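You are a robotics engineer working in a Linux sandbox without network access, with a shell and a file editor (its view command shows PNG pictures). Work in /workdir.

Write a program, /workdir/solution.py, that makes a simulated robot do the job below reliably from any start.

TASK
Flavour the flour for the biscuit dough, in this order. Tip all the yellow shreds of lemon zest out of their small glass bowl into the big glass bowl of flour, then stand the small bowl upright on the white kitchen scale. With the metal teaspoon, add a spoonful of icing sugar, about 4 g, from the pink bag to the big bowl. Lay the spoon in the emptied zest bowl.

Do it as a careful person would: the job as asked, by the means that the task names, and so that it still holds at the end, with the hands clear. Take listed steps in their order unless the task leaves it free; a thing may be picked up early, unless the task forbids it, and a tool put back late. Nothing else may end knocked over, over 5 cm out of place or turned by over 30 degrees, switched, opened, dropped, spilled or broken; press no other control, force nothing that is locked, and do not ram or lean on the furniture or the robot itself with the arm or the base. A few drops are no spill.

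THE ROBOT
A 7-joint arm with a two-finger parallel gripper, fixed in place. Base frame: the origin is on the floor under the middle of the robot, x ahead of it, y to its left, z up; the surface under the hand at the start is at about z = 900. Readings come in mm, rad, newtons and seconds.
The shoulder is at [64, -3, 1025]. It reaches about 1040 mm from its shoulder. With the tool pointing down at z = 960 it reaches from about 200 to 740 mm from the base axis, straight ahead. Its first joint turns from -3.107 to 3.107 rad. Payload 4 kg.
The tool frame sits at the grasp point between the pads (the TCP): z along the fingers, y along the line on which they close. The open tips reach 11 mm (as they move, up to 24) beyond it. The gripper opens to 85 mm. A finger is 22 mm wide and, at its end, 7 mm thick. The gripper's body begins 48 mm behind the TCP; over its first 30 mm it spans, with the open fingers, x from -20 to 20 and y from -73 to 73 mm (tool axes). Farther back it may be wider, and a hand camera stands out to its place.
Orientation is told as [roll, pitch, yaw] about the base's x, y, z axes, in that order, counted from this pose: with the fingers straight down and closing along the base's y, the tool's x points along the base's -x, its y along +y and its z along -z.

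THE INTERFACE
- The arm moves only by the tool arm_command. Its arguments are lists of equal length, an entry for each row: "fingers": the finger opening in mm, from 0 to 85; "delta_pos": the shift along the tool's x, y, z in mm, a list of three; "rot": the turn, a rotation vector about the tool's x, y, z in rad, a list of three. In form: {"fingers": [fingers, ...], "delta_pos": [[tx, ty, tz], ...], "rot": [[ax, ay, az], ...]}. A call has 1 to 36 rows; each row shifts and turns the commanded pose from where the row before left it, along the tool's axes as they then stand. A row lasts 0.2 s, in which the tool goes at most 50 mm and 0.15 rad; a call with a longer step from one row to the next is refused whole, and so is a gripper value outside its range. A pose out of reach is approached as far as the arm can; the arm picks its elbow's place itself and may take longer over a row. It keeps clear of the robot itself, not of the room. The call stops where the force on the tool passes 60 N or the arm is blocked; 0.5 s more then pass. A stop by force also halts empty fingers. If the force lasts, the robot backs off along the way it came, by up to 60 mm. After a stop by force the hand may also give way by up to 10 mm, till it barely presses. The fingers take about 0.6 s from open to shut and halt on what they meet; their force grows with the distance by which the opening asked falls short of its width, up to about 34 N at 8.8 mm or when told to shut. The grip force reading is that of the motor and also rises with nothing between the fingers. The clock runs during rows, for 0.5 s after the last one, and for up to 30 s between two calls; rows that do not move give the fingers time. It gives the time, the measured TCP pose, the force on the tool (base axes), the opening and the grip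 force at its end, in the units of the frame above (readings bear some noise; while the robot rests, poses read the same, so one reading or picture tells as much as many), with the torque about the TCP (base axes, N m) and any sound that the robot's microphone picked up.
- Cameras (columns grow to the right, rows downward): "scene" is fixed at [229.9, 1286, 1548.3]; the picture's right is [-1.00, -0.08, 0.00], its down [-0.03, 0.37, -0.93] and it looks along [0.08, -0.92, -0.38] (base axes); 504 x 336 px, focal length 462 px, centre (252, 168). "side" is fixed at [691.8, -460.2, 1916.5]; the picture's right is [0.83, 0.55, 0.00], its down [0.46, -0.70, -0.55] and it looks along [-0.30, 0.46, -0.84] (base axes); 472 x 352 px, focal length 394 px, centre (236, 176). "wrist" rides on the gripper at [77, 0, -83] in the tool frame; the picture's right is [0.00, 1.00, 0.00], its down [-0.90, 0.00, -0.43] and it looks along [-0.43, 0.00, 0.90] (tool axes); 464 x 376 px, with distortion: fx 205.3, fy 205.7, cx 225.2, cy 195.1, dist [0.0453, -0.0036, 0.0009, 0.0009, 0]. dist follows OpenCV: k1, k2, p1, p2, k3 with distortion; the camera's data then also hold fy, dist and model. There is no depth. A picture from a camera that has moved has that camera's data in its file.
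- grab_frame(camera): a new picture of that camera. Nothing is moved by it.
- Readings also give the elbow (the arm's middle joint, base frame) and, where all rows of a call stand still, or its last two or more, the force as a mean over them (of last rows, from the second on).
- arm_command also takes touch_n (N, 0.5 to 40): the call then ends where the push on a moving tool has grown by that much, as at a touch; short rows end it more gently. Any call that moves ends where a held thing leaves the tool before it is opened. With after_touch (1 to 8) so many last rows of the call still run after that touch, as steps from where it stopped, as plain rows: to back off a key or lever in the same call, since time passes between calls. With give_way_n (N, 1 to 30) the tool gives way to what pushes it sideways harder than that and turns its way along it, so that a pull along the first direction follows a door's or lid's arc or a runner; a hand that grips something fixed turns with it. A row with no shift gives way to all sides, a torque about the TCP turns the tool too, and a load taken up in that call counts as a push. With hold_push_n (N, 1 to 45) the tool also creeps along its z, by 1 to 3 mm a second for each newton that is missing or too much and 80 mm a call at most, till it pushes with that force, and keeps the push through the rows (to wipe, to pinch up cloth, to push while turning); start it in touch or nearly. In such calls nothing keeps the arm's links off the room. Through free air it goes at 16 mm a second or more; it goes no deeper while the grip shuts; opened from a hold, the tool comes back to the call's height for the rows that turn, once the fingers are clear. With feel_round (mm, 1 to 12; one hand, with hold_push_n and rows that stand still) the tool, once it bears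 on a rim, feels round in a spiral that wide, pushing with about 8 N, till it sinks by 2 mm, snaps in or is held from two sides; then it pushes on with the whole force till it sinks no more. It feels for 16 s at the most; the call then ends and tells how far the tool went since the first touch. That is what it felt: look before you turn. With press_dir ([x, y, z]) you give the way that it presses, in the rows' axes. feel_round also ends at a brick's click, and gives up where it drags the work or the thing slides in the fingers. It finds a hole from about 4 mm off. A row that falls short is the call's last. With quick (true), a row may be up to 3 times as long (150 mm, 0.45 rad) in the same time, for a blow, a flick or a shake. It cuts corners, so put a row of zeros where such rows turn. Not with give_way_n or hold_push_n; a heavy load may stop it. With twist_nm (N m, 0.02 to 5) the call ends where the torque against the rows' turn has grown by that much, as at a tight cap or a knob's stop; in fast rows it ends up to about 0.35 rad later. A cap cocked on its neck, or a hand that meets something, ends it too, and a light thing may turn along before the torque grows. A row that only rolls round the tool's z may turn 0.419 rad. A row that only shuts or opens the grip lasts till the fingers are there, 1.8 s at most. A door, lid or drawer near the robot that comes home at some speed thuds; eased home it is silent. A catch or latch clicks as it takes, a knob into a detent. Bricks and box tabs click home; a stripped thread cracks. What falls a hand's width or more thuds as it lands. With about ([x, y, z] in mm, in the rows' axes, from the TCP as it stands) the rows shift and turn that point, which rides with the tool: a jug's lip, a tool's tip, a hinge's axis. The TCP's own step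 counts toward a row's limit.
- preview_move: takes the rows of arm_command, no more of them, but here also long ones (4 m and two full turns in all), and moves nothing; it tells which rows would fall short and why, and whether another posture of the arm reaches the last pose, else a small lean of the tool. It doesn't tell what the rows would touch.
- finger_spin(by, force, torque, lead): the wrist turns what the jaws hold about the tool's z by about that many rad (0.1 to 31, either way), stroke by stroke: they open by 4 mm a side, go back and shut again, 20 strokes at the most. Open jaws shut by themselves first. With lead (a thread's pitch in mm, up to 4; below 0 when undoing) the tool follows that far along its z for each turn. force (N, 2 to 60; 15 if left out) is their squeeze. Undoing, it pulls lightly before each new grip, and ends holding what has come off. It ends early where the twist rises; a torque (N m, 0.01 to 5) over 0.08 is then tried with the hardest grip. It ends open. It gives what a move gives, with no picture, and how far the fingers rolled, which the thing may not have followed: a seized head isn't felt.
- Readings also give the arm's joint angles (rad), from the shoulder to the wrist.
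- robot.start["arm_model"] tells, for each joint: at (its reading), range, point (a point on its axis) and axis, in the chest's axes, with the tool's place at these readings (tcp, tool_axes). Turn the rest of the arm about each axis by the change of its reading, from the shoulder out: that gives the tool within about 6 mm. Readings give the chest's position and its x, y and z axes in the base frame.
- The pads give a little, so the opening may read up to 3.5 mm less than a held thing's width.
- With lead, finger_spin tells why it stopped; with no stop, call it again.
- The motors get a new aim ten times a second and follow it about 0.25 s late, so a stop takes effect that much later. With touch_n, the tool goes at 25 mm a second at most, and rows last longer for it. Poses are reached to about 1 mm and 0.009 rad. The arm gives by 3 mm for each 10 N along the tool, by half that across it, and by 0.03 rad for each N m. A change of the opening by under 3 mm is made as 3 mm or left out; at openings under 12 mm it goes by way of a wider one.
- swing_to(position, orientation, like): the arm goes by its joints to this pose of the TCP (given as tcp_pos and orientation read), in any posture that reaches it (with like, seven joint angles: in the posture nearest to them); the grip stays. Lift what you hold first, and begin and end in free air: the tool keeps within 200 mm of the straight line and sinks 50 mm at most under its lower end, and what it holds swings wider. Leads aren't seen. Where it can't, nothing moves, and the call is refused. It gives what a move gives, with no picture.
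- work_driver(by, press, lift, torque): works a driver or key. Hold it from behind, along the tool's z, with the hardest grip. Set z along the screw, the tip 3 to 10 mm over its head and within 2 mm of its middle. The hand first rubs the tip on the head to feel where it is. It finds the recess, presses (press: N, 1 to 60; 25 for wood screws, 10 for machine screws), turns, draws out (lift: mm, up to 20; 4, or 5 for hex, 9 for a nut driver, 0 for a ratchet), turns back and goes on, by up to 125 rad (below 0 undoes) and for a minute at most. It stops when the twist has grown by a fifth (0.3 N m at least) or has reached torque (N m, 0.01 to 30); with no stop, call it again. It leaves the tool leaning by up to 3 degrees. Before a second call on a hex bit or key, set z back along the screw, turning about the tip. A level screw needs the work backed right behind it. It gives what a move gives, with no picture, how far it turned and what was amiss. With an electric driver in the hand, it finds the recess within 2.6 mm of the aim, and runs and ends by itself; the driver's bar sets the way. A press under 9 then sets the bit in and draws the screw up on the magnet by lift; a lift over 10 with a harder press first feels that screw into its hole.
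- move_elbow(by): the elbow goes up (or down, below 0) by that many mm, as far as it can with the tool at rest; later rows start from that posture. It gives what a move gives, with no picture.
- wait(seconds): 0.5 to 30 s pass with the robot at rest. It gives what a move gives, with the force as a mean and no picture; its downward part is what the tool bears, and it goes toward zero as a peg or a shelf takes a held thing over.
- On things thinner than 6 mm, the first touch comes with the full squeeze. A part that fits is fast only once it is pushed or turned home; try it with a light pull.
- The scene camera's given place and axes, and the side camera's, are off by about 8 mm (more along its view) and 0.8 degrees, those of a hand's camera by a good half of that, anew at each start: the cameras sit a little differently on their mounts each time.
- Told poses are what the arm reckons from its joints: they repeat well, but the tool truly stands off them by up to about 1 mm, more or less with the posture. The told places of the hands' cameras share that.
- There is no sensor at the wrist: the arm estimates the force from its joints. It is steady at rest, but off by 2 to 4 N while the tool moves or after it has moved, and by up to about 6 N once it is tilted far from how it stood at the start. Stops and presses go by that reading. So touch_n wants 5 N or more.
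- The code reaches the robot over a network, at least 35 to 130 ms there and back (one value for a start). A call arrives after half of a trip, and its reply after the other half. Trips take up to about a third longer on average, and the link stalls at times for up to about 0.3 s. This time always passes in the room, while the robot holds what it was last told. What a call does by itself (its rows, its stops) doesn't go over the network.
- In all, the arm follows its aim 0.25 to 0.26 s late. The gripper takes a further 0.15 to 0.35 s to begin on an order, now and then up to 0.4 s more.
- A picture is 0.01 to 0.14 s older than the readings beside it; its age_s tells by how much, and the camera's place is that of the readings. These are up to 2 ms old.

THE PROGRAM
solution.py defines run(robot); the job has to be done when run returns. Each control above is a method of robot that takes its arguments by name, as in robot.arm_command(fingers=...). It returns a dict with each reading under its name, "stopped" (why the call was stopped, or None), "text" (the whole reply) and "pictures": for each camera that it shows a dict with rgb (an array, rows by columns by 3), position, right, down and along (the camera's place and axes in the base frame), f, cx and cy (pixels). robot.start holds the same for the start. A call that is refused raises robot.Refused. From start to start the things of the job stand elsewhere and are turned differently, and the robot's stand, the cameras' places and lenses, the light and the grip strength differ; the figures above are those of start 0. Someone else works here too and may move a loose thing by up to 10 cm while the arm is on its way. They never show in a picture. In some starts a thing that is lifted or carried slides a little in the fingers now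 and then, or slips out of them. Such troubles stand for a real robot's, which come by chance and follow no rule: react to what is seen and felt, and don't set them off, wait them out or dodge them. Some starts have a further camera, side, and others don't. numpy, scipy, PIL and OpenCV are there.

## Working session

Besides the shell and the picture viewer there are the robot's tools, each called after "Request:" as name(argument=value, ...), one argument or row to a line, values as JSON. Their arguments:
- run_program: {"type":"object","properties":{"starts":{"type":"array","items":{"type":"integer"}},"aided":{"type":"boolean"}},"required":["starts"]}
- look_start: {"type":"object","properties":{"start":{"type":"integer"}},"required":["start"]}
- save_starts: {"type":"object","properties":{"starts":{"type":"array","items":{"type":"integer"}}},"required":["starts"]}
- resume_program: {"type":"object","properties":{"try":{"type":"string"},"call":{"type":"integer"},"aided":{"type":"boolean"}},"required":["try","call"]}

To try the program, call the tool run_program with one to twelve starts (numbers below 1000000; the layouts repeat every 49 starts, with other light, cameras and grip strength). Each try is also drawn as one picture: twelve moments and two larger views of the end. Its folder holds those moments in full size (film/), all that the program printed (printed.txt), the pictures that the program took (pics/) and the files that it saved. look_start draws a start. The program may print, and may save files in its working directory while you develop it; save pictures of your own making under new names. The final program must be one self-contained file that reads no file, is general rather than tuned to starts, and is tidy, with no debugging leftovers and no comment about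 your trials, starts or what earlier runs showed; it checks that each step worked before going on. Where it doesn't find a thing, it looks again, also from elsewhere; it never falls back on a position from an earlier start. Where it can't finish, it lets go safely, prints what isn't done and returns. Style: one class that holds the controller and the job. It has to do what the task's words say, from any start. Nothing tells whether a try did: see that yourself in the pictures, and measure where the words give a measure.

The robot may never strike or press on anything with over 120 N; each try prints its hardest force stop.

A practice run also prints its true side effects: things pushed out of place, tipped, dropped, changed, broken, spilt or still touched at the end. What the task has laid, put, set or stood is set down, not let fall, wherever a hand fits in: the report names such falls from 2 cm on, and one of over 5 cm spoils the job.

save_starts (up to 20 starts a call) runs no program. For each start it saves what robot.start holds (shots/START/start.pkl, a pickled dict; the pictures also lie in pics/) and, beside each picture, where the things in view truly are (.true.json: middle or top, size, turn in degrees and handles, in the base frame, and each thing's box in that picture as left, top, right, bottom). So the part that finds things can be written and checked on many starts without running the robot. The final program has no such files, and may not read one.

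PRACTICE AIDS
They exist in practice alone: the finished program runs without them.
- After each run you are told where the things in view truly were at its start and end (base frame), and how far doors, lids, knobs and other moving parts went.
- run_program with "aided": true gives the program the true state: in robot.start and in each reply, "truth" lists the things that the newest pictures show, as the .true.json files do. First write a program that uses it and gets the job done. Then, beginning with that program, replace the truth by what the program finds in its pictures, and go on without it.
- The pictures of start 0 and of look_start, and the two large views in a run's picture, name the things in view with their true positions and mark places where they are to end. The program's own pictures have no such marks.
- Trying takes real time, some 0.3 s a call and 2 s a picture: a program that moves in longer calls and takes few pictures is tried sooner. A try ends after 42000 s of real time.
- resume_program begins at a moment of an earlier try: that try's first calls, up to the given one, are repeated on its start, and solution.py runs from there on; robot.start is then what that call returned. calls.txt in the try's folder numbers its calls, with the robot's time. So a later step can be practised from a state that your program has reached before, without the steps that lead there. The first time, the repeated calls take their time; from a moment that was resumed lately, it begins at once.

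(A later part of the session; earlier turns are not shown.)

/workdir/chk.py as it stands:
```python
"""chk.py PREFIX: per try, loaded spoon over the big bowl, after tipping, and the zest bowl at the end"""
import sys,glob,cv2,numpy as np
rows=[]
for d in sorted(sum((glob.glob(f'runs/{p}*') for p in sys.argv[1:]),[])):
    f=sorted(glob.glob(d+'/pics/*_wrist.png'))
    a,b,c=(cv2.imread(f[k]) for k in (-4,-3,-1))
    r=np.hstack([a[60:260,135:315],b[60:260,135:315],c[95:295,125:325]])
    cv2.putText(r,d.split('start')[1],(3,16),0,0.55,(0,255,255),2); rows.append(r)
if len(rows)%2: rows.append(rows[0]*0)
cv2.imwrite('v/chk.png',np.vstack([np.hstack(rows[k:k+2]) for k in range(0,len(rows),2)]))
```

Request:
run_program(
  starts=[1974,2024,2074,2124,2174,2224,2274,2324,2377,2427,2478,2533],
)

```text
start 1974: the program ran to its end; ended at 242 s after 116 calls; force stops 0; side effects: none; picture: runs/043_start1974/film.png
truly, at the start (base frame, mm): zest bowl middle [389.0, 57.0, 933.0], turned 80.0 degrees; glass mixing bowl middle [530.0, -180.0, 959.0], turned -90.0 degrees; kitchen scale pan top [703.0, 56.0, 918.0], turned -87.0 degrees; teaspoon middle [528.0, 263.0, 907.0], turned 125.0 degrees; bag of icing sugar middle [399.0, -408.0, 969.0], turned 150.0 degrees
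truly, at the end (base frame, mm): zest bowl middle [707.0, 59.0, 951.0], turned 21.0 degrees; glass mixing bowl middle [530.0, -180.0, 959.0], turned -90.0 degrees; kitchen scale pan top [703.0, 56.0, 918.0], turned -87.0 degrees; teaspoon middle [720.0, 73.0, 960.0], turned -135.0 degrees; bag of icing sugar middle [399.0, -408.0, 969.0], turned 150.0 degrees; kitchen scale middle [685.0, 55.0, 909.0], turned -87.0 degrees; kitchen scale tare button middle [602.0, -5.0, 919.0], slid to -0.0 (shut 0.0, open 2.0); pastry brush middle [700.0, 260.0, 906.0], turned -2.0 degrees; icing bowl middle [905.0, 145.0, 927.0], turned -90.0 degrees; filling bowl middle [900.0, 0.0, 927.0], turned -90.0 degrees; biscuit dough middle [650.0, 400.0, 912.0]; ring biscuit middle [848.0, 340.0, 909.0], turned -5.0 degrees; round biscuit middle [890.0, 316.0, 909.0], turned -90.0 degrees; ring biscuit middle [848.0, 389.0, 909.0], turned -22.0 degrees; biscuit plate middle [890.0, 365.0, 912.0], turned -90.0 degrees; lid middle [1080.0, 135.0, 1145.0], turned -80.0 degrees
truly, parts that move: kitchen scale tare button slides from 0 (shut) to 2 (open) mm: -0 at the start, -0 to -0 on the way, -0 at the end; top baking unit drawer slides from 0 (shut) to 475 (open) mm: 0 at the start, 0 to 0 on the way, 0 at the end; cooker front left knob turns from 180 (shut) to 0 (open) degrees: 180 at the start, 180 to 180 on the way, 180 at the end
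Done.

start 2024: the program ran to its end; ended at 279 s after 122 calls; force stops 0; side effects: none; picture: runs/043_start2024/film.png
truly, at the start (base frame, mm): zest bowl middle [346.0, 145.0, 933.0], turned -99.0 degrees; glass mixing bowl middle [480.0, -130.0, 959.0], turned -90.0 degrees; kitchen scale pan top [653.0, 106.0, 918.0], turned -87.0 degrees; teaspoon middle [392.0, 320.0, 907.0], turned -138.0 degrees; bag of icing sugar middle [429.0, -320.0, 969.0], turned 166.0 degrees; kitchen scale tare button middle [552.0, 46.0, 919.0], slid to -0.0 (shut 0.0, open 2.0)
truly, at the end (base frame, mm): zest bowl middle [655.0, 111.0, 951.0], turned -151.0 degrees; glass mixing bowl middle [480.0, -130.0, 959.0], turned -90.0 degrees; kitchen scale pan top [653.0, 106.0, 918.0], turned -87.0 degrees; teaspoon middle [664.0, 125.0, 959.0], turned -120.0 degrees; bag of icing sugar middle [429.0, -320.0, 969.0], turned 166.0 degrees; kitchen scale middle [635.0, 105.0, 909.0], turned -87.0 degrees; kitchen scale tare button middle [552.0, 46.0, 919.0], slid to -0.0 (shut 0.0, open 2.0); pastry brush middle [650.0, 310.0, 906.0], turned -2.0 degrees; icing bowl middle [855.0, 195.0, 927.0], turned -90.0 degrees; filling bowl middle [850.0, 50.0, 927.0], turned -90.0 degrees; ring biscuit middle [798.0, 390.0, 909.0], turned -5.0 degrees; round biscuit middle [840.0, 366.0, 909.0], turned -90.0 degrees; biscuit dough middle [600.0, 450.0, 912.0]; lid middle [1030.0, 185.0, 1145.0], turned -80.0 degrees; ring biscuit middle [798.0, 440.0, 909.0], turned -22.0 degrees; biscuit plate middle [840.0, 415.0, 912.0], turned -90.0 degrees
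truly, parts that move: kitchen scale tare button slides from 0 (shut) to 2 (open) mm: -0 at the start, -0 to -0 on the way, -0 at the end; top baking unit drawer slides from 0 (shut) to 475 (open) mm: 0 at the start, 0 to 0 on the way, 0 at the end; right baking cupboard door turns from 0 (shut) to 108 (open) degrees: 0 at the start, 0 to 0 on the way, 0 at the end; cooker front left knob turns from 180 (shut) to 0 (open) degrees: 180 at the start, 180 to 180 on the way, 180 at the end
Done.

start 2074: the program ran to its end; ended at 416 s after 196 calls; force stops 0; side effects: none; picture: runs/043_start2074/film.png
truly, at the start (base frame, mm): zest bowl middle [424.0, 156.0, 933.0], turned 95.0 degrees; glass mixing bowl middle [580.0, -80.0, 959.0], turned -90.0 degrees; kitchen scale pan top [753.0, 156.0, 918.0], turned -87.0 degrees; teaspoon middle [452.0, 398.0, 907.0], turned 90.0 degrees; bag of icing sugar middle [434.0, -285.0, 969.0], turned 32.0 degrees
truly, at the end (base frame, mm): zest bowl middle [755.0, 158.0, 951.0], turned 41.0 degrees; glass mixing bowl middle [580.0, -80.0, 959.0], turned -90.0 degrees; kitchen scale pan top [753.0, 156.0, 918.0], turned -87.0 degrees; teaspoon middle [763.0, 177.0, 960.0], turned -106.0 degrees; bag of icing sugar middle [434.0, -285.0, 969.0], turned 32.0 degrees; kitchen scale tare button middle [652.0, 95.0, 919.0], slid to -0.0 (shut 0.0, open 2.0); kitchen scale middle [735.0, 155.0, 909.0], turned -87.0 degrees; pastry brush middle [750.0, 360.0, 906.0], turned -2.0 degrees; filling bowl middle [950.0, 100.0, 927.0], turned -90.0 degrees; icing bowl middle [955.0, 245.0, 927.0], turned -90.0 degrees; biscuit dough middle [700.0, 500.0, 912.0]; ring biscuit middle [898.0, 440.0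, 909.0], turned -5.0 degrees; round biscuit middle [940.0, 416.0, 909.0], turned -90.0 degrees
truly, parts that move: kitchen scale tare button slides from 0 (shut) to 2 (open) mm: -0 at the start, -0 to -0 on the way, -0 at the end; top baking unit drawer slides from 0 (shut) to 475 (open) mm: 0 at the start, 0 to 0 on the way, 0 at the end; right baking cupboard door turns from 0 (shut) to 108 (open) degrees: 0 at the start, 0 to 0 on the way, 0 at the end; cooker front left knob turns from 180 (shut) to 0 (open) degrees: 180 at the start, 180 to 180 on the way, 180 at the end
Setback: some zest is still in its bowl
Setback: stopped in row 5: the held thing left the tool; the commanded pose is now the measured one
Done.

start 2124: the program ran to its end; ended at 212 s after 103 calls; force stops 0; side effects: none; picture: runs/043_start2124/film.png
truly, at the start (base frame, mm): zest bowl middle [468.0, 92.0, 933.0], turned -91.0 degrees; glass mixing bowl middle [530.0, -130.0, 959.0], turned -90.0 degrees; kitchen scale pan top [703.0, 106.0, 918.0], turned -87.0 degrees; teaspoon middle [411.0, 299.0, 907.0], turned 58.0 degrees; bag of icing sugar middle [414.0, -354.0, 969.0], turned 82.0 degrees
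truly, at the end (base frame, mm): zest bowl middle [717.0, 118.0, 951.0], turned -111.0 degrees; glass mixing bowl middle [530.0, -130.0, 959.0], turned -90.0 degrees; kitchen scale pan top [703.0, 106.0, 918.0], turned -87.0 degrees; teaspoon middle [735.0, 108.0, 960.0], turned 150.0 degrees; bag of icing sugar middle [414.0, -354.0, 969.0], turned 82.0 degrees; kitchen scale tare button middle [602.0, 46.0, 919.0], slid to -0.0 (shut 0.0, open 2.0); kitchen scale middle [685.0, 105.0, 909.0], turned -87.0 degrees; filling bowl middle [900.0, 50.0, 927.0], turned -90.0 degrees; pastry brush middle [700.0, 310.0, 906.0], turned -2.0 degrees; icing bowl middle [905.0, 195.0, 927.0], turned -90.0 degrees; ring biscuit middle [848.0, 390.0, 909.0], turned -5.0 degrees; round biscuit middle [890.0, 366.0, 909.0], turned -90.0 degrees; biscuit dough middle [650.0, 450.0, 912.0]; lid middle [1080.0, 185.0, 1145.0], turned -80.0 degrees; open bag of flour middle [1075.0, 50.0, 994.0], turned -96.0 degrees; egg yolk middle [884.0, -236.0, 912.0]
truly, parts that move: kitchen scale tare button slides from 0 (shut) to 2 (open) mm: -0 at the start, -0 to -0 on the way, -0 at the end; top baking unit drawer slides from 0 (shut) to 475 (open) mm: 0 at the start, 0 to 0 on the way, 0 at the end; right baking cupboard door turns from 0 (shut) to 108 (open) degrees: 0 at the start, 0 to 0 on the way, 0 at the end; cooker front left knob turns from 180 (shut) to 0 (open) degrees: 180 at the start, 180 to 180 on the way, 180 at the end; cooker back left knob turns from 180 (shut) to 0 (open) degrees: 180 at the start, 180 to 180 on the way, 180 at the end
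Done.

start 2174: the program ran to its end; ended at 222 s after 106 calls; force stops 0; side effects: none; picture: runs/043_start2174/film.png
truly, at the start (base frame, mm): zest bowl middle [380.0, 154.0, 933.0], turned -64.0 degrees; glass mixing bowl middle [530.0, -130.0, 959.0], turned -90.0 degrees; kitchen scale pan top [703.0, 106.0, 918.0], turned -87.0 degrees; teaspoon middle [424.0, 330.0, 907.0], turned 47.0 degrees; bag of icing sugar middle [400.0, -340.0, 969.0], turned 142.0 degrees
truly, at the end (base frame, mm): zest bowl middle [703.0, 107.0, 951.0], turned -137.0 degrees; glass mixing bowl middle [530.0, -130.0, 959.0], turned -90.0 degrees; kitchen scale pan top [703.0, 106.0, 918.0], turned -87.0 degrees; teaspoon middle [718.0, 100.0, 959.0], turned 150.0 degrees; bag of icing sugar middle [400.0, -340.0, 969.0], turned 142.0 degrees; kitchen scale tare button middle [602.0, 46.0, 919.0], slid to -0.0 (shut 0.0, open 2.0); kitchen scale middle [685.0, 105.0, 909.0], turned -87.0 degrees; filling bowl middle [900.0, 50.0, 927.0], turned -90.0 degrees; pastry brush middle [700.0, 310.0, 906.0], turned -2.0 degrees; icing bowl middle [905.0, 195.0, 927.0], turned -90.0 degrees; ring biscuit middle [848.0, 390.0, 909.0], turned -5.0 degrees; round biscuit middle [890.0, 366.0, 909.0], turned -90.0 degrees; biscuit dough middle [650.0, 450.0, 912.0]; lid middle [1080.0, 185.0, 1145.0], turned -80.0 degrees; open bag of flour middle [1075.0, 50.0, 994.0], turned -96.0 degrees; egg yolk middle [918.0, -221.0, 912.0]
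truly, parts that move: kitchen scale tare button slides from 0 (shut) to 2 (open) mm: -0 at the start, -0 to -0 on the way, -0 at the end; top baking unit drawer slides from 0 (shut) to 475 (open) mm: 0 at the start, 0 to 0 on the way, 0 at the end; right baking cupboard door turns from 0 (shut) to 108 (open) degrees: 0 at the start, 0 to 0 on the way, 0 at the end; cooker front left knob turns from 180 (shut) to 0 (open) degrees: 180 at the start, 180 to 180 on the way, 180 at the end
Done.

start 2224: the program ran to its end; ended at 228 s after 105 calls; force stops 0; side effects: none; picture: runs/043_start2224/film.png
truly, at the start (base frame, mm): zest bowl middle [333.0, 157.0, 933.0], turned 178.0 degrees; glass mixing bowl middle [480.0, -80.0, 959.0], turned -90.0 degrees; kitchen scale pan top [653.0, 156.0, 918.0], turned -87.0 degrees; teaspoon middle [451.0, 461.0, 907.0], turned 122.0 degrees; bag of icing sugar middle [308.0, -286.0, 969.0], turned 4.0 degrees; kitchen scale tare button middle [552.0, 95.0, 919.0], slid to -0.0 (shut 0.0, open 2.0)
truly, at the end (base frame, mm): zest bowl middle [653.0, 157.0, 951.0], turned 120.0 degrees; glass mixing bowl middle [480.0, -80.0, 959.0], turned -90.0 degrees; kitchen scale pan top [653.0, 156.0, 918.0], turned -87.0 degrees; teaspoon middle [660.0, 172.0, 959.0], turned -119.0 degrees; bag of icing sugar middle [308.0, -286.0, 969.0], turned 4.0 degrees; kitchen scale middle [635.0, 155.0, 909.0], turned -87.0 degrees; kitchen scale tare button middle [552.0, 95.0, 919.0], slid to -0.0 (shut 0.0, open 2.0); pastry brush middle [650.0, 360.0, 906.0], turned -2.0 degrees; filling bowl middle [850.0, 100.0, 927.0], turned -90.0 degrees; icing bowl middle [855.0, 245.0, 927.0], turned -90.0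 degrees; ring biscuit middle [798.0, 440.0, 909.0], turned -5.0 degrees; round biscuit middle [840.0, 416.0, 909.0], turned -90.0 degrees; biscuit dough middle [600.0, 500.0, 912.0]; lid middle [1030.0, 235.0, 1145.0], turned -80.0 degrees; ring biscuit middle [798.0, 489.0, 909.0], turned -22.0 degrees; biscuit plate middle [840.0, 465.0, 912.0], turned -90.0 degrees
truly, parts that move: kitchen scale tare button slides from 0 (shut) to 2 (open) mm: -0 at the start, -0 to -0 on the way, -0 at the end; top baking unit drawer slides from 0 (shut) to 475 (open) mm: 0 at the start, 0 to 0 on the way, 0 at the end; cooker front left knob turns from 180 (shut) to 0 (open) degrees: 180 at the start, 180 to 180 on the way, 180 at the end
Done.

start 2274: the program ran to its end; ended at 332 s after 165 calls; force stops 0; side effects: none; picture: runs/043_start2274/film.png
truly, at the start (base frame, mm): zest bowl middle [440.0, 130.0, 933.0], turned -90.0 degrees; glass mixing bowl middle [530.0, -130.0, 959.0], turned -90.0 degrees; kitchen scale pan top [703.0, 106.0, 918.0], turned -87.0 degrees; teaspoon middle [472.0, 529.0, 907.0], turned -171.0 degrees; bag of icing sugar middle [440.0, -342.0, 969.0], turned 17.0 degrees; kitchen scale tare button middle [602.0, 46.0, 919.0], slid to -0.0 (shut 0.0, open 2.0)
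truly, at the end (base frame, mm): zest bowl middle [717.0, 118.0, 951.0], turned -140.0 degrees; glass mixing bowl middle [530.0, -130.0, 959.0], turned -90.0 degrees; kitchen scale pan top [703.0, 106.0, 918.0], turned -87.0 degrees; teaspoon middle [723.0, 133.0, 959.0], turned -105.0 degrees; bag of icing sugar middle [440.0, -342.0, 969.0], turned 17.0 degrees; kitchen scale middle [685.0, 105.0, 909.0], turned -87.0 degrees; kitchen scale tare button middle [602.0, 46.0, 919.0], slid to -0.0 (shut 0.0, open 2.0); pastry brush middle [700.0, 310.0, 906.0], turned -2.0 degrees; icing bowl middle [905.0, 195.0, 927.0], turned -90.0 degrees; filling bowl middle [900.0, 50.0, 927.0], turned -90.0 degrees; biscuit dough middle [650.0, 450.0, 912.0]; ring biscuit middle [848.0, 390.0, 909.0], turned -5.0 degrees; round biscuit middle [890.0, 366.0, 909.0], turned -90.0 degrees; ring biscuit middle [848.0, 440.0, 909.0], turned -22.0 degrees; biscuit plate middle [890.0, 415.0, 912.0], turned -90.0 degrees; lid middle [1080.0, 185.0, 1145.0], turned -80.0 degrees
truly, parts that move: kitchen scale tare button slides from 0 (shut) to 2 (open) mm: -0 at the start, -0 to -0 on the way, -0 at the end; top baking unit drawer slides from 0 (shut) to 475 (open) mm: 0 at the start, 0 to 0 on the way, 0 at the end; cooker front left knob turns from 180 (shut) to 0 (open) degrees: 180 at the start, 180 to 180 on the way, 180 at the end
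Done.

start 2324: the program ran to its end; ended at 305 s after 143 calls; force stops 0; side effects: none; picture: runs/043_start2324/film.png
truly, at the start (base frame, mm): zest bowl middle [389.0, 229.0, 933.0], turned 55.0 degrees; glass mixing bowl middle [530.0, -80.0, 959.0], turned -90.0 degrees; kitchen scale pan top [703.0, 156.0, 918.0], turned -87.0 degrees; teaspoon middle [444.0, 491.0, 907.0], turned -170.0 degrees; bag of icing sugar middle [355.0, -282.0, 969.0], turned 155.0 degrees
truly, at the end (base frame, mm): zest bowl middle [707.0, 158.0, 951.0], turned -48.0 degrees; glass mixing bowl middle [530.0, -80.0, 959.0], turned -90.0 degrees; kitchen scale pan top [703.0, 156.0, 918.0], turned -87.0 degrees; teaspoon middle [721.0, 167.0, 959.0], turned -150.0 degrees; bag of icing sugar middle [355.0, -282.0, 969.0], turned 155.0 degrees; kitchen scale middle [685.0, 155.0, 909.0], turned -87.0 degrees; kitchen scale tare button middle [602.0, 96.0, 919.0], slid to -0.0 (shut 0.0, open 2.0); pastry brush middle [700.0, 360.0, 906.0], turned -2.0 degrees; filling bowl middle [900.0, 100.0, 927.0], turned -90.0 degrees; icing bowl middle [905.0, 245.0, 927.0], turned -90.0 degrees; biscuit dough middle [650.0, 500.0, 912.0]; ring biscuit middle [848.0, 440.0, 909.0], turned -5.0 degrees; round biscuit middle [890.0, 416.0, 909.0], turned -90.0 degrees; ring biscuit middle [848.0, 490.0, 909.0], turned -22.0 degrees; biscuit plate middle [890.0, 465.0, 912.0], turned -90.0 degrees; lid middle [1080.0, 235.0, 1145.0], turned -80.0 degrees
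truly, parts that move: kitchen scale tare button slides from 0 (shut) to 2 (open) mm: -0 at the start, -0 to -0 on the way, -0 at the end; top baking unit drawer slides from 0 (shut) to 475 (open) mm: 0 at the start, 0 to 0 on the way, 0 at the end; right baking cupboard door turns from 0 (shut) to 108 (open) degrees: 0 at the start, 0 to 0 on the way, 0 at the end; cooker front left knob turns from 180 (shut) to 0 (open) degrees: 180 at the start, 180 to 180 on the way, 180 at the end
Done.

start 2377: the program ran to its end; ended at 312 s after 150 calls; force stops 0; side effects: none; picture: runs/043_start2377/film.png
truly, at the start (base frame, mm): zest bowl middle [373.0, 103.0, 933.0], turned -174.0 degrees; glass mixing bowl middle [480.0, -130.0, 959.0], turned -90.0 degrees; kitchen scale pan top [653.0, 106.0, 918.0], turned -87.0 degrees; teaspoon middle [401.0, 497.0, 907.0], turned -108.0 degrees; bag of icing sugar middle [389.0, -359.0, 969.0], turned -109.0 degrees; kitchen scale tare button middle [552.0, 45.0, 919.0], slid to -0.0 (shut 0.0, open 2.0)
truly, at the end (base frame, mm): zest bowl middle [657.0, 106.0, 951.0], turned 96.0 degrees; glass mixing bowl middle [480.0, -130.0, 959.0], turned -90.0 degrees; kitchen scale pan top [653.0, 106.0, 918.0], turned -87.0 degrees; teaspoon middle [672.0, 91.0, 960.0], turned 134.0 degrees; bag of icing sugar middle [389.0, -359.0, 969.0], turned -109.0 degrees; kitchen scale middle [635.0, 105.0, 909.0], turned -87.0 degrees; kitchen scale tare button middle [552.0, 45.0, 919.0], slid to -0.0 (shut 0.0, open 2.0); filling bowl middle [850.0, 50.0, 927.0], turned -90.0 degrees; icing bowl middle [855.0, 195.0, 927.0], turned -90.0 degrees; pastry brush middle [650.0, 310.0, 906.0], turned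 -2.0 degrees; lid middle [1030.0, 185.0, 1145.0], turned -80.0 degrees; open bag of flour middle [1025.0, 50.0, 994.0], turned -96.0 degrees; round biscuit middle [840.0, 366.0, 909.0], turned -90.0 degrees; ring biscuit middle [798.0, 390.0, 909.0], turned -5.0 degrees; amaretto bottle middle [1030.0, 185.0, 1026.0], turned -80.0 degrees; biscuit dough middle [600.0, 450.0, 912.0]
truly, parts that move: kitchen scale tare button slides from 0 (shut) to 2 (open) mm: -0 at the start, -0 to -0 on the way, -0 at the end; top baking unit drawer slides from 0 (shut) to 475 (open) mm: 0 at the start, 0 to 0 on the way, 0 at the end; cooker front left knob turns from 180 (shut) to 0 (open) degrees: 180 at the start, 180 to 180 on the way, 180 at the end
Done.

start 2427: the program ran to its end; ended at 546 s after 265 calls; force stops 0; side effects: none; picture: runs/043_start2427/film.png
truly, at the start (base frame, mm): zest bowl middle [322.0, 157.0, 933.0], turned -92.0 degrees; glass mixing bowl middle [480.0, -130.0, 959.0], turned -90.0 degrees; kitchen scale pan top [653.0, 106.0, 918.0], turned -87.0 degrees; teaspoon middle [384.0, 365.0, 907.0], turned -101.0 degrees; bag of icing sugar middle [416.0, -335.0, 969.0], turned 118.0 degrees
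truly, at the end (base frame, mm): zest bowl middle [655.0, 105.0, 951.0], turned 171.0 degrees; glass mixing bowl middle [480.0, -130.0, 959.0], turned -90.0 degrees; kitchen scale pan top [653.0, 106.0, 918.0], turned -87.0 degrees; teaspoon middle [673.0, 100.0, 960.0], turned 164.0 degrees; bag of icing sugar middle [416.0, -335.0, 969.0], turned 118.0 degrees; kitchen scale middle [635.0, 105.0, 909.0], turned -87.0 degrees; kitchen scale tare button middle [552.0, 45.0, 919.0], slid to -0.0 (shut 0.0, open 2.0); filling bowl middle [850.0, 50.0, 927.0], turned -90.0 degrees; icing bowl middle [855.0, 195.0, 927.0], turned -90.0 degrees; pastry brush middle [650.0, 310.0, 906.0], turned -2.0 degrees; lid middle [1030.0, 185.0, 1145.0], turned -80.0 degrees; open bag of flour middle [1025.0, 50.0, 994.0], turned -96.0 degrees; round biscuit middle [840.0, 366.0, 909.0], turned -90.0 degrees; ring biscuit middle [798.0, 390.0, 909.0], turned -5.0 degrees; egg yolk middle [834.0, -236.0, 912.0]; amaretto bottle middle [1030.0, 185.0, 1026.0], turned -80.0 degrees
truly, parts that move: kitchen scale tare button slides from 0 (shut) to 2 (open) mm: -0 at the start, -0 to -0 on the way, -0 at the end; top baking unit drawer slides from 0 (shut) to 475 (open) mm: 0 at the start, 0 to 0 on the way, 0 at the end; right baking cupboard door turns from 0 (shut) to 108 (open) degrees: 0 at the start, 0 to 0 on the way, 0 at the end; cooker front left knob turns from 180 (shut) to 0 (open) degrees: 180 at the start, 180 to 180 on the way, 180 at the end
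Setback: the zest bowl stands off the middle of the scale
Setback: stopped in row 9: the held thing left the tool; the commanded pose is now the measured one
Done.

start 2478: the program ran to its end; ended at 212 s after 104 calls; force stops 0; side effects: none; picture: runs/043_start2478/film.png
truly, at the start (base frame, mm): zest bowl middle [330.0, 105.0, 933.0], turned 3.0 degrees; glass mixing bowl middle [480.0, -130.0, 959.0], turned -90.0 degrees; kitchen scale pan top [653.0, 106.0, 918.0], turned -87.0 degrees; teaspoon middle [388.0, 428.0, 907.0], turned 20.0 degrees; bag of icing sugar middle [403.0, -337.0, 969.0], turned -172.0 degrees; kitchen scale tare button middle [552.0, 45.0, 919.0], slid to -0.0 (shut 0.0, open 2.0)
truly, at the end (base frame, mm): zest bowl middle [656.0, 108.0, 951.0], turned -70.0 degrees; glass mixing bowl middle [480.0, -130.0, 959.0], turned -90.0 degrees; kitchen scale pan top [653.0, 106.0, 918.0], turned -87.0 degrees; teaspoon middle [669.0, 117.0, 959.0], turned -149.0 degrees; bag of icing sugar middle [403.0, -337.0, 969.0], turned -172.0 degrees; kitchen scale middle [635.0, 105.0, 909.0], turned -87.0 degrees; kitchen scale tare button middle [552.0, 45.0, 919.0], slid to -0.0 (shut 0.0, open 2.0); pastry brush middle [650.0, 310.0, 906.0], turned -2.0 degrees; icing bowl middle [855.0, 195.0, 927.0], turned -90.0 degrees; filling bowl middle [850.0, 50.0, 927.0], turned -90.0 degrees; ring biscuit middle [798.0, 390.0, 909.0], turned -5.0 degrees; round biscuit middle [840.0, 366.0, 909.0], turned -90.0 degrees; biscuit dough middle [600.0, 450.0, 912.0]; lid middle [1030.0, 185.0, 1145.0], turned -80.0 degrees; ring biscuit middle [798.0, 439.0, 909.0], turned -22.0 degrees; biscuit plate middle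 [840.0, 415.0, 912.0], turned -90.0 degrees
truly, parts that move: kitchen scale tare button slides from 0 (shut) to 2 (open) mm: -0 at the start, -0 to -0 on the way, -0 at the end; top baking unit drawer slides from 0 (shut) to 475 (open) mm: 0 at the start, 0 to 0 on the way, 0 at the end; right baking cupboard door turns from 0 (shut) to 108 (open) degrees: 0 at the start, 0 to 0 on the way, 0 at the end; cooker front left knob turns from 180 (shut) to 0 (open) degrees: 180 at the start, 180 to 180 on the way, 180 at the end
Done.

start 2533: the program ran to its end; ended at 348 s after 149 calls; force stops 0; side effects: none; picture: runs/043_start2533/film.png
truly, at the start (base frame, mm): zest bowl middle [345.0, 195.0, 933.0], turned -107.0 degrees; glass mixing bowl middle [480.0, -130.0, 959.0], turned -90.0 degrees; kitchen scale pan top [653.0, 106.0, 918.0], turned -87.0 degrees; teaspoon middle [380.0, 411.0, 907.0], turned 40.0 degrees; bag of icing sugar middle [321.0, -317.0, 969.0], turned 7.0 degrees; kitchen scale tare button middle [552.0, 45.0, 919.0], slid to -0.0 (shut 0.0, open 2.0); kitchen scale middle [635.0, 105.0, 909.0], turned -87.0 degrees
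truly, at the end (base frame, mm): zest bowl middle [662.0, 118.0, 951.0], turned -175.0 degrees; glass mixing bowl middle [480.0, -130.0, 959.0], turned -90.0 degrees; kitchen scale pan top [653.0, 106.0, 918.0], turned -87.0 degrees; teaspoon middle [676.0, 126.0, 959.0], turned -149.0 degrees; bag of icing sugar middle [321.0, -317.0, 969.0], turned 7.0 degrees; kitchen scale middle [635.0, 105.0, 909.0], turned -87.0 degrees; kitchen scale tare button middle [552.0, 45.0, 919.0], slid to -0.0 (shut 0.0, open 2.0); pastry brush middle [650.0, 310.0, 906.0], turned -2.0 degrees; icing bowl middle [855.0, 195.0, 927.0], turned -90.0 degrees; filling bowl middle [850.0, 50.0, 927.0], turned -90.0 degrees; ring biscuit middle [798.0, 390.0, 909.0], turned -5.0 degrees; round biscuit middle [840.0, 366.0, 909.0], turned -90.0 degrees; biscuit dough middle [600.0, 450.0, 912.0]; lid middle [1030.0, 185.0, 1145.0], turned -80.0 degrees; ring biscuit middle [798.0, 439.0, 909.0], turned -22.0 degrees; biscuit plate middle [840.0, 415.0, 912.0], turned -90.0 degrees
truly, parts that move: kitchen scale tare button slides from 0 (shut) to 2 (open) mm: -0 at the start, -0 to -0 on the way, -0 at the end; top baking unit drawer slides from 0 (shut) to 475 (open) mm: 0 at the start, 0 to 0 on the way, 0 at the end; right baking cupboard door turns from 0 (shut) to 108 (open) degrees: 0 at the start, 0 to 0 on the way, 0 at the end; cooker front left knob turns from 180 (shut) to 0 (open) degrees: 180 at the start, 180 to 180 on the way, 180 at the end
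Done.
```

```bash
cd /workdir && python chk.py 043_ && cmp solution.py runs/043_start1974/solution.py && echo same; for s in 2074 2427; do echo == $s; grep -n -i "left the\|thud\|sound" runs/043_start$s/calls.txt | head; done; head -5 runs/043_start2074/calls.txt
```

```text
same
== 2074
== 2427
1 1.2 s arm_command
2 12.1 s swing_to
3 12.2 s grab_frame
4 14.6 s swing_to
5 14.7 s grab_frame
```

View /workdir/v/chk.png

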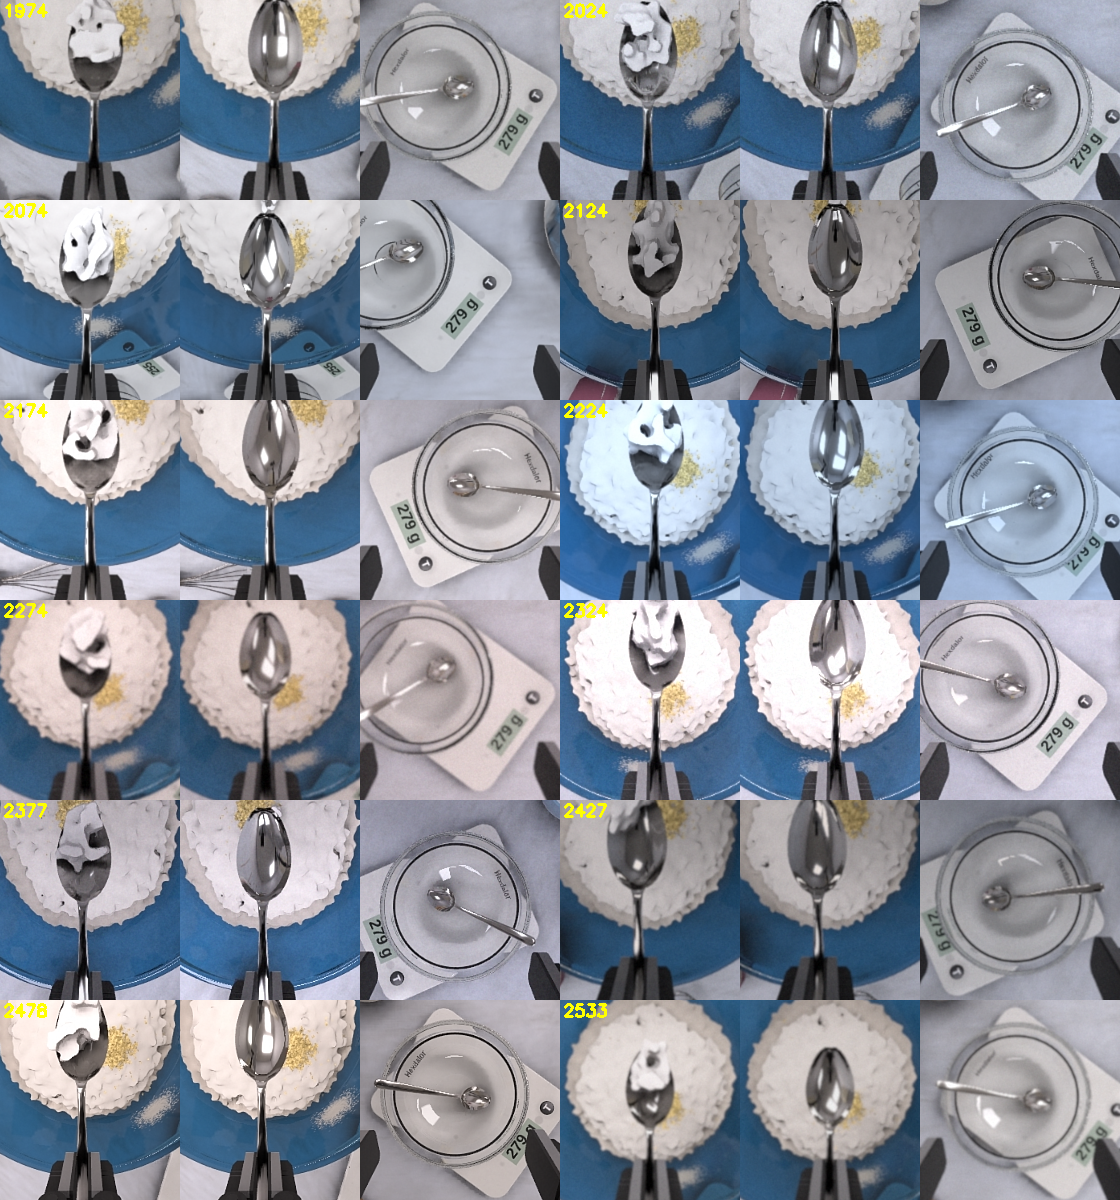

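View /workdir/runs/043_start2074/film.png

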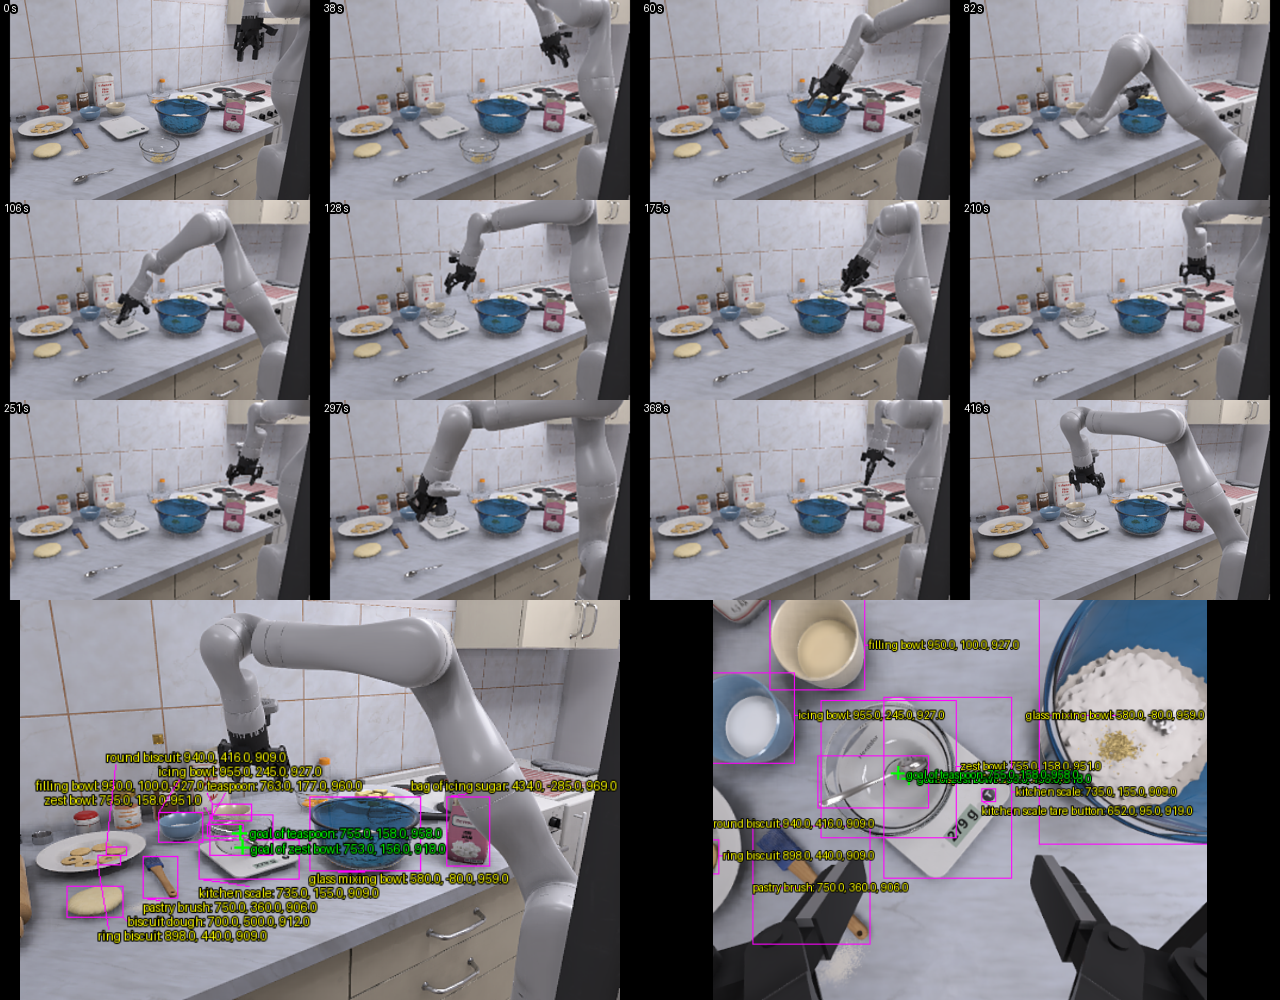

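View /workdir/runs/043_start2427/film.png

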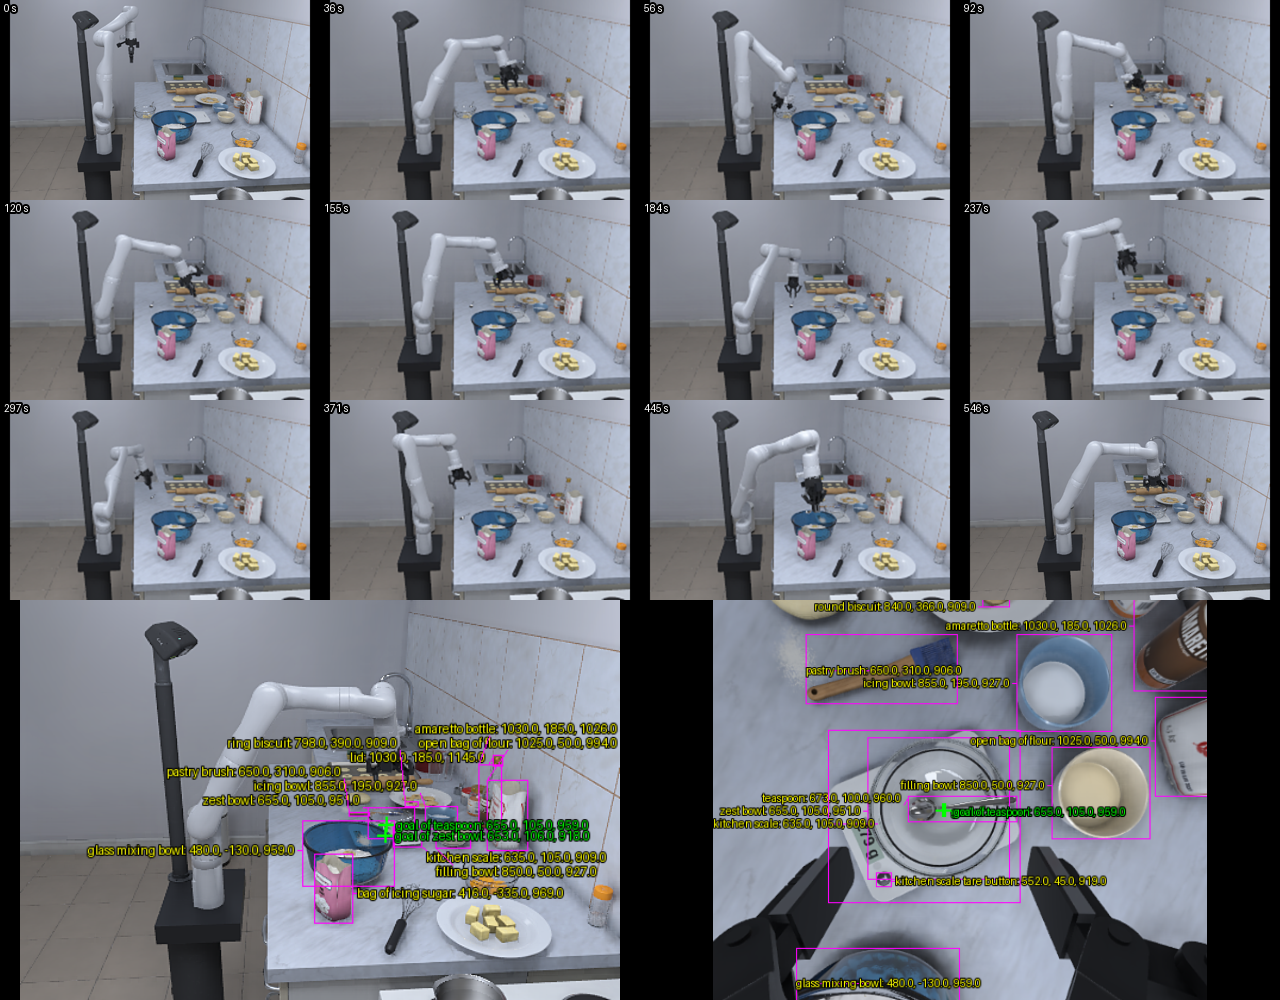

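```bash
cd /workdir && cat > t/all.py <<'EOF'
import sys,glob,cv2,numpy as np,os
d=glob.glob(f'runs/{sys.argv[1]}*')[0]; f=sorted(glob.glob(d+'/pics/*_wrist.png'))
a,b=int(sys.argv[2]),int(sys.argv[3]); n=int(sys.argv[5]) if len(sys.argv)>5 else 6
ims=[]
for k,p in list(enumerate(f))[a:b]:
    im=cv2.resize(cv2.imread(p),None,fx=3/n,fy=3/n,interpolation=cv2.INTER_AREA); cv2.putText(im,f'{k} '+os.path.basename(p)[:3],(3,16),0,0.55,(0,255,255),2); ims.append(im)
ims+=[ims[0]*0]*(-len(ims)%n)
cv2.imwrite(sys.argv[4],np.vstack([np.hstack(ims[k:k+n]) for k in range(0,len(ims),n)])); print(len(f))
EOF
python t/all.py 043_start2074 5 99 v/a.png; python t/all.py 043_start2427 5 99 v/b.png 7
```

```text
44
52
```

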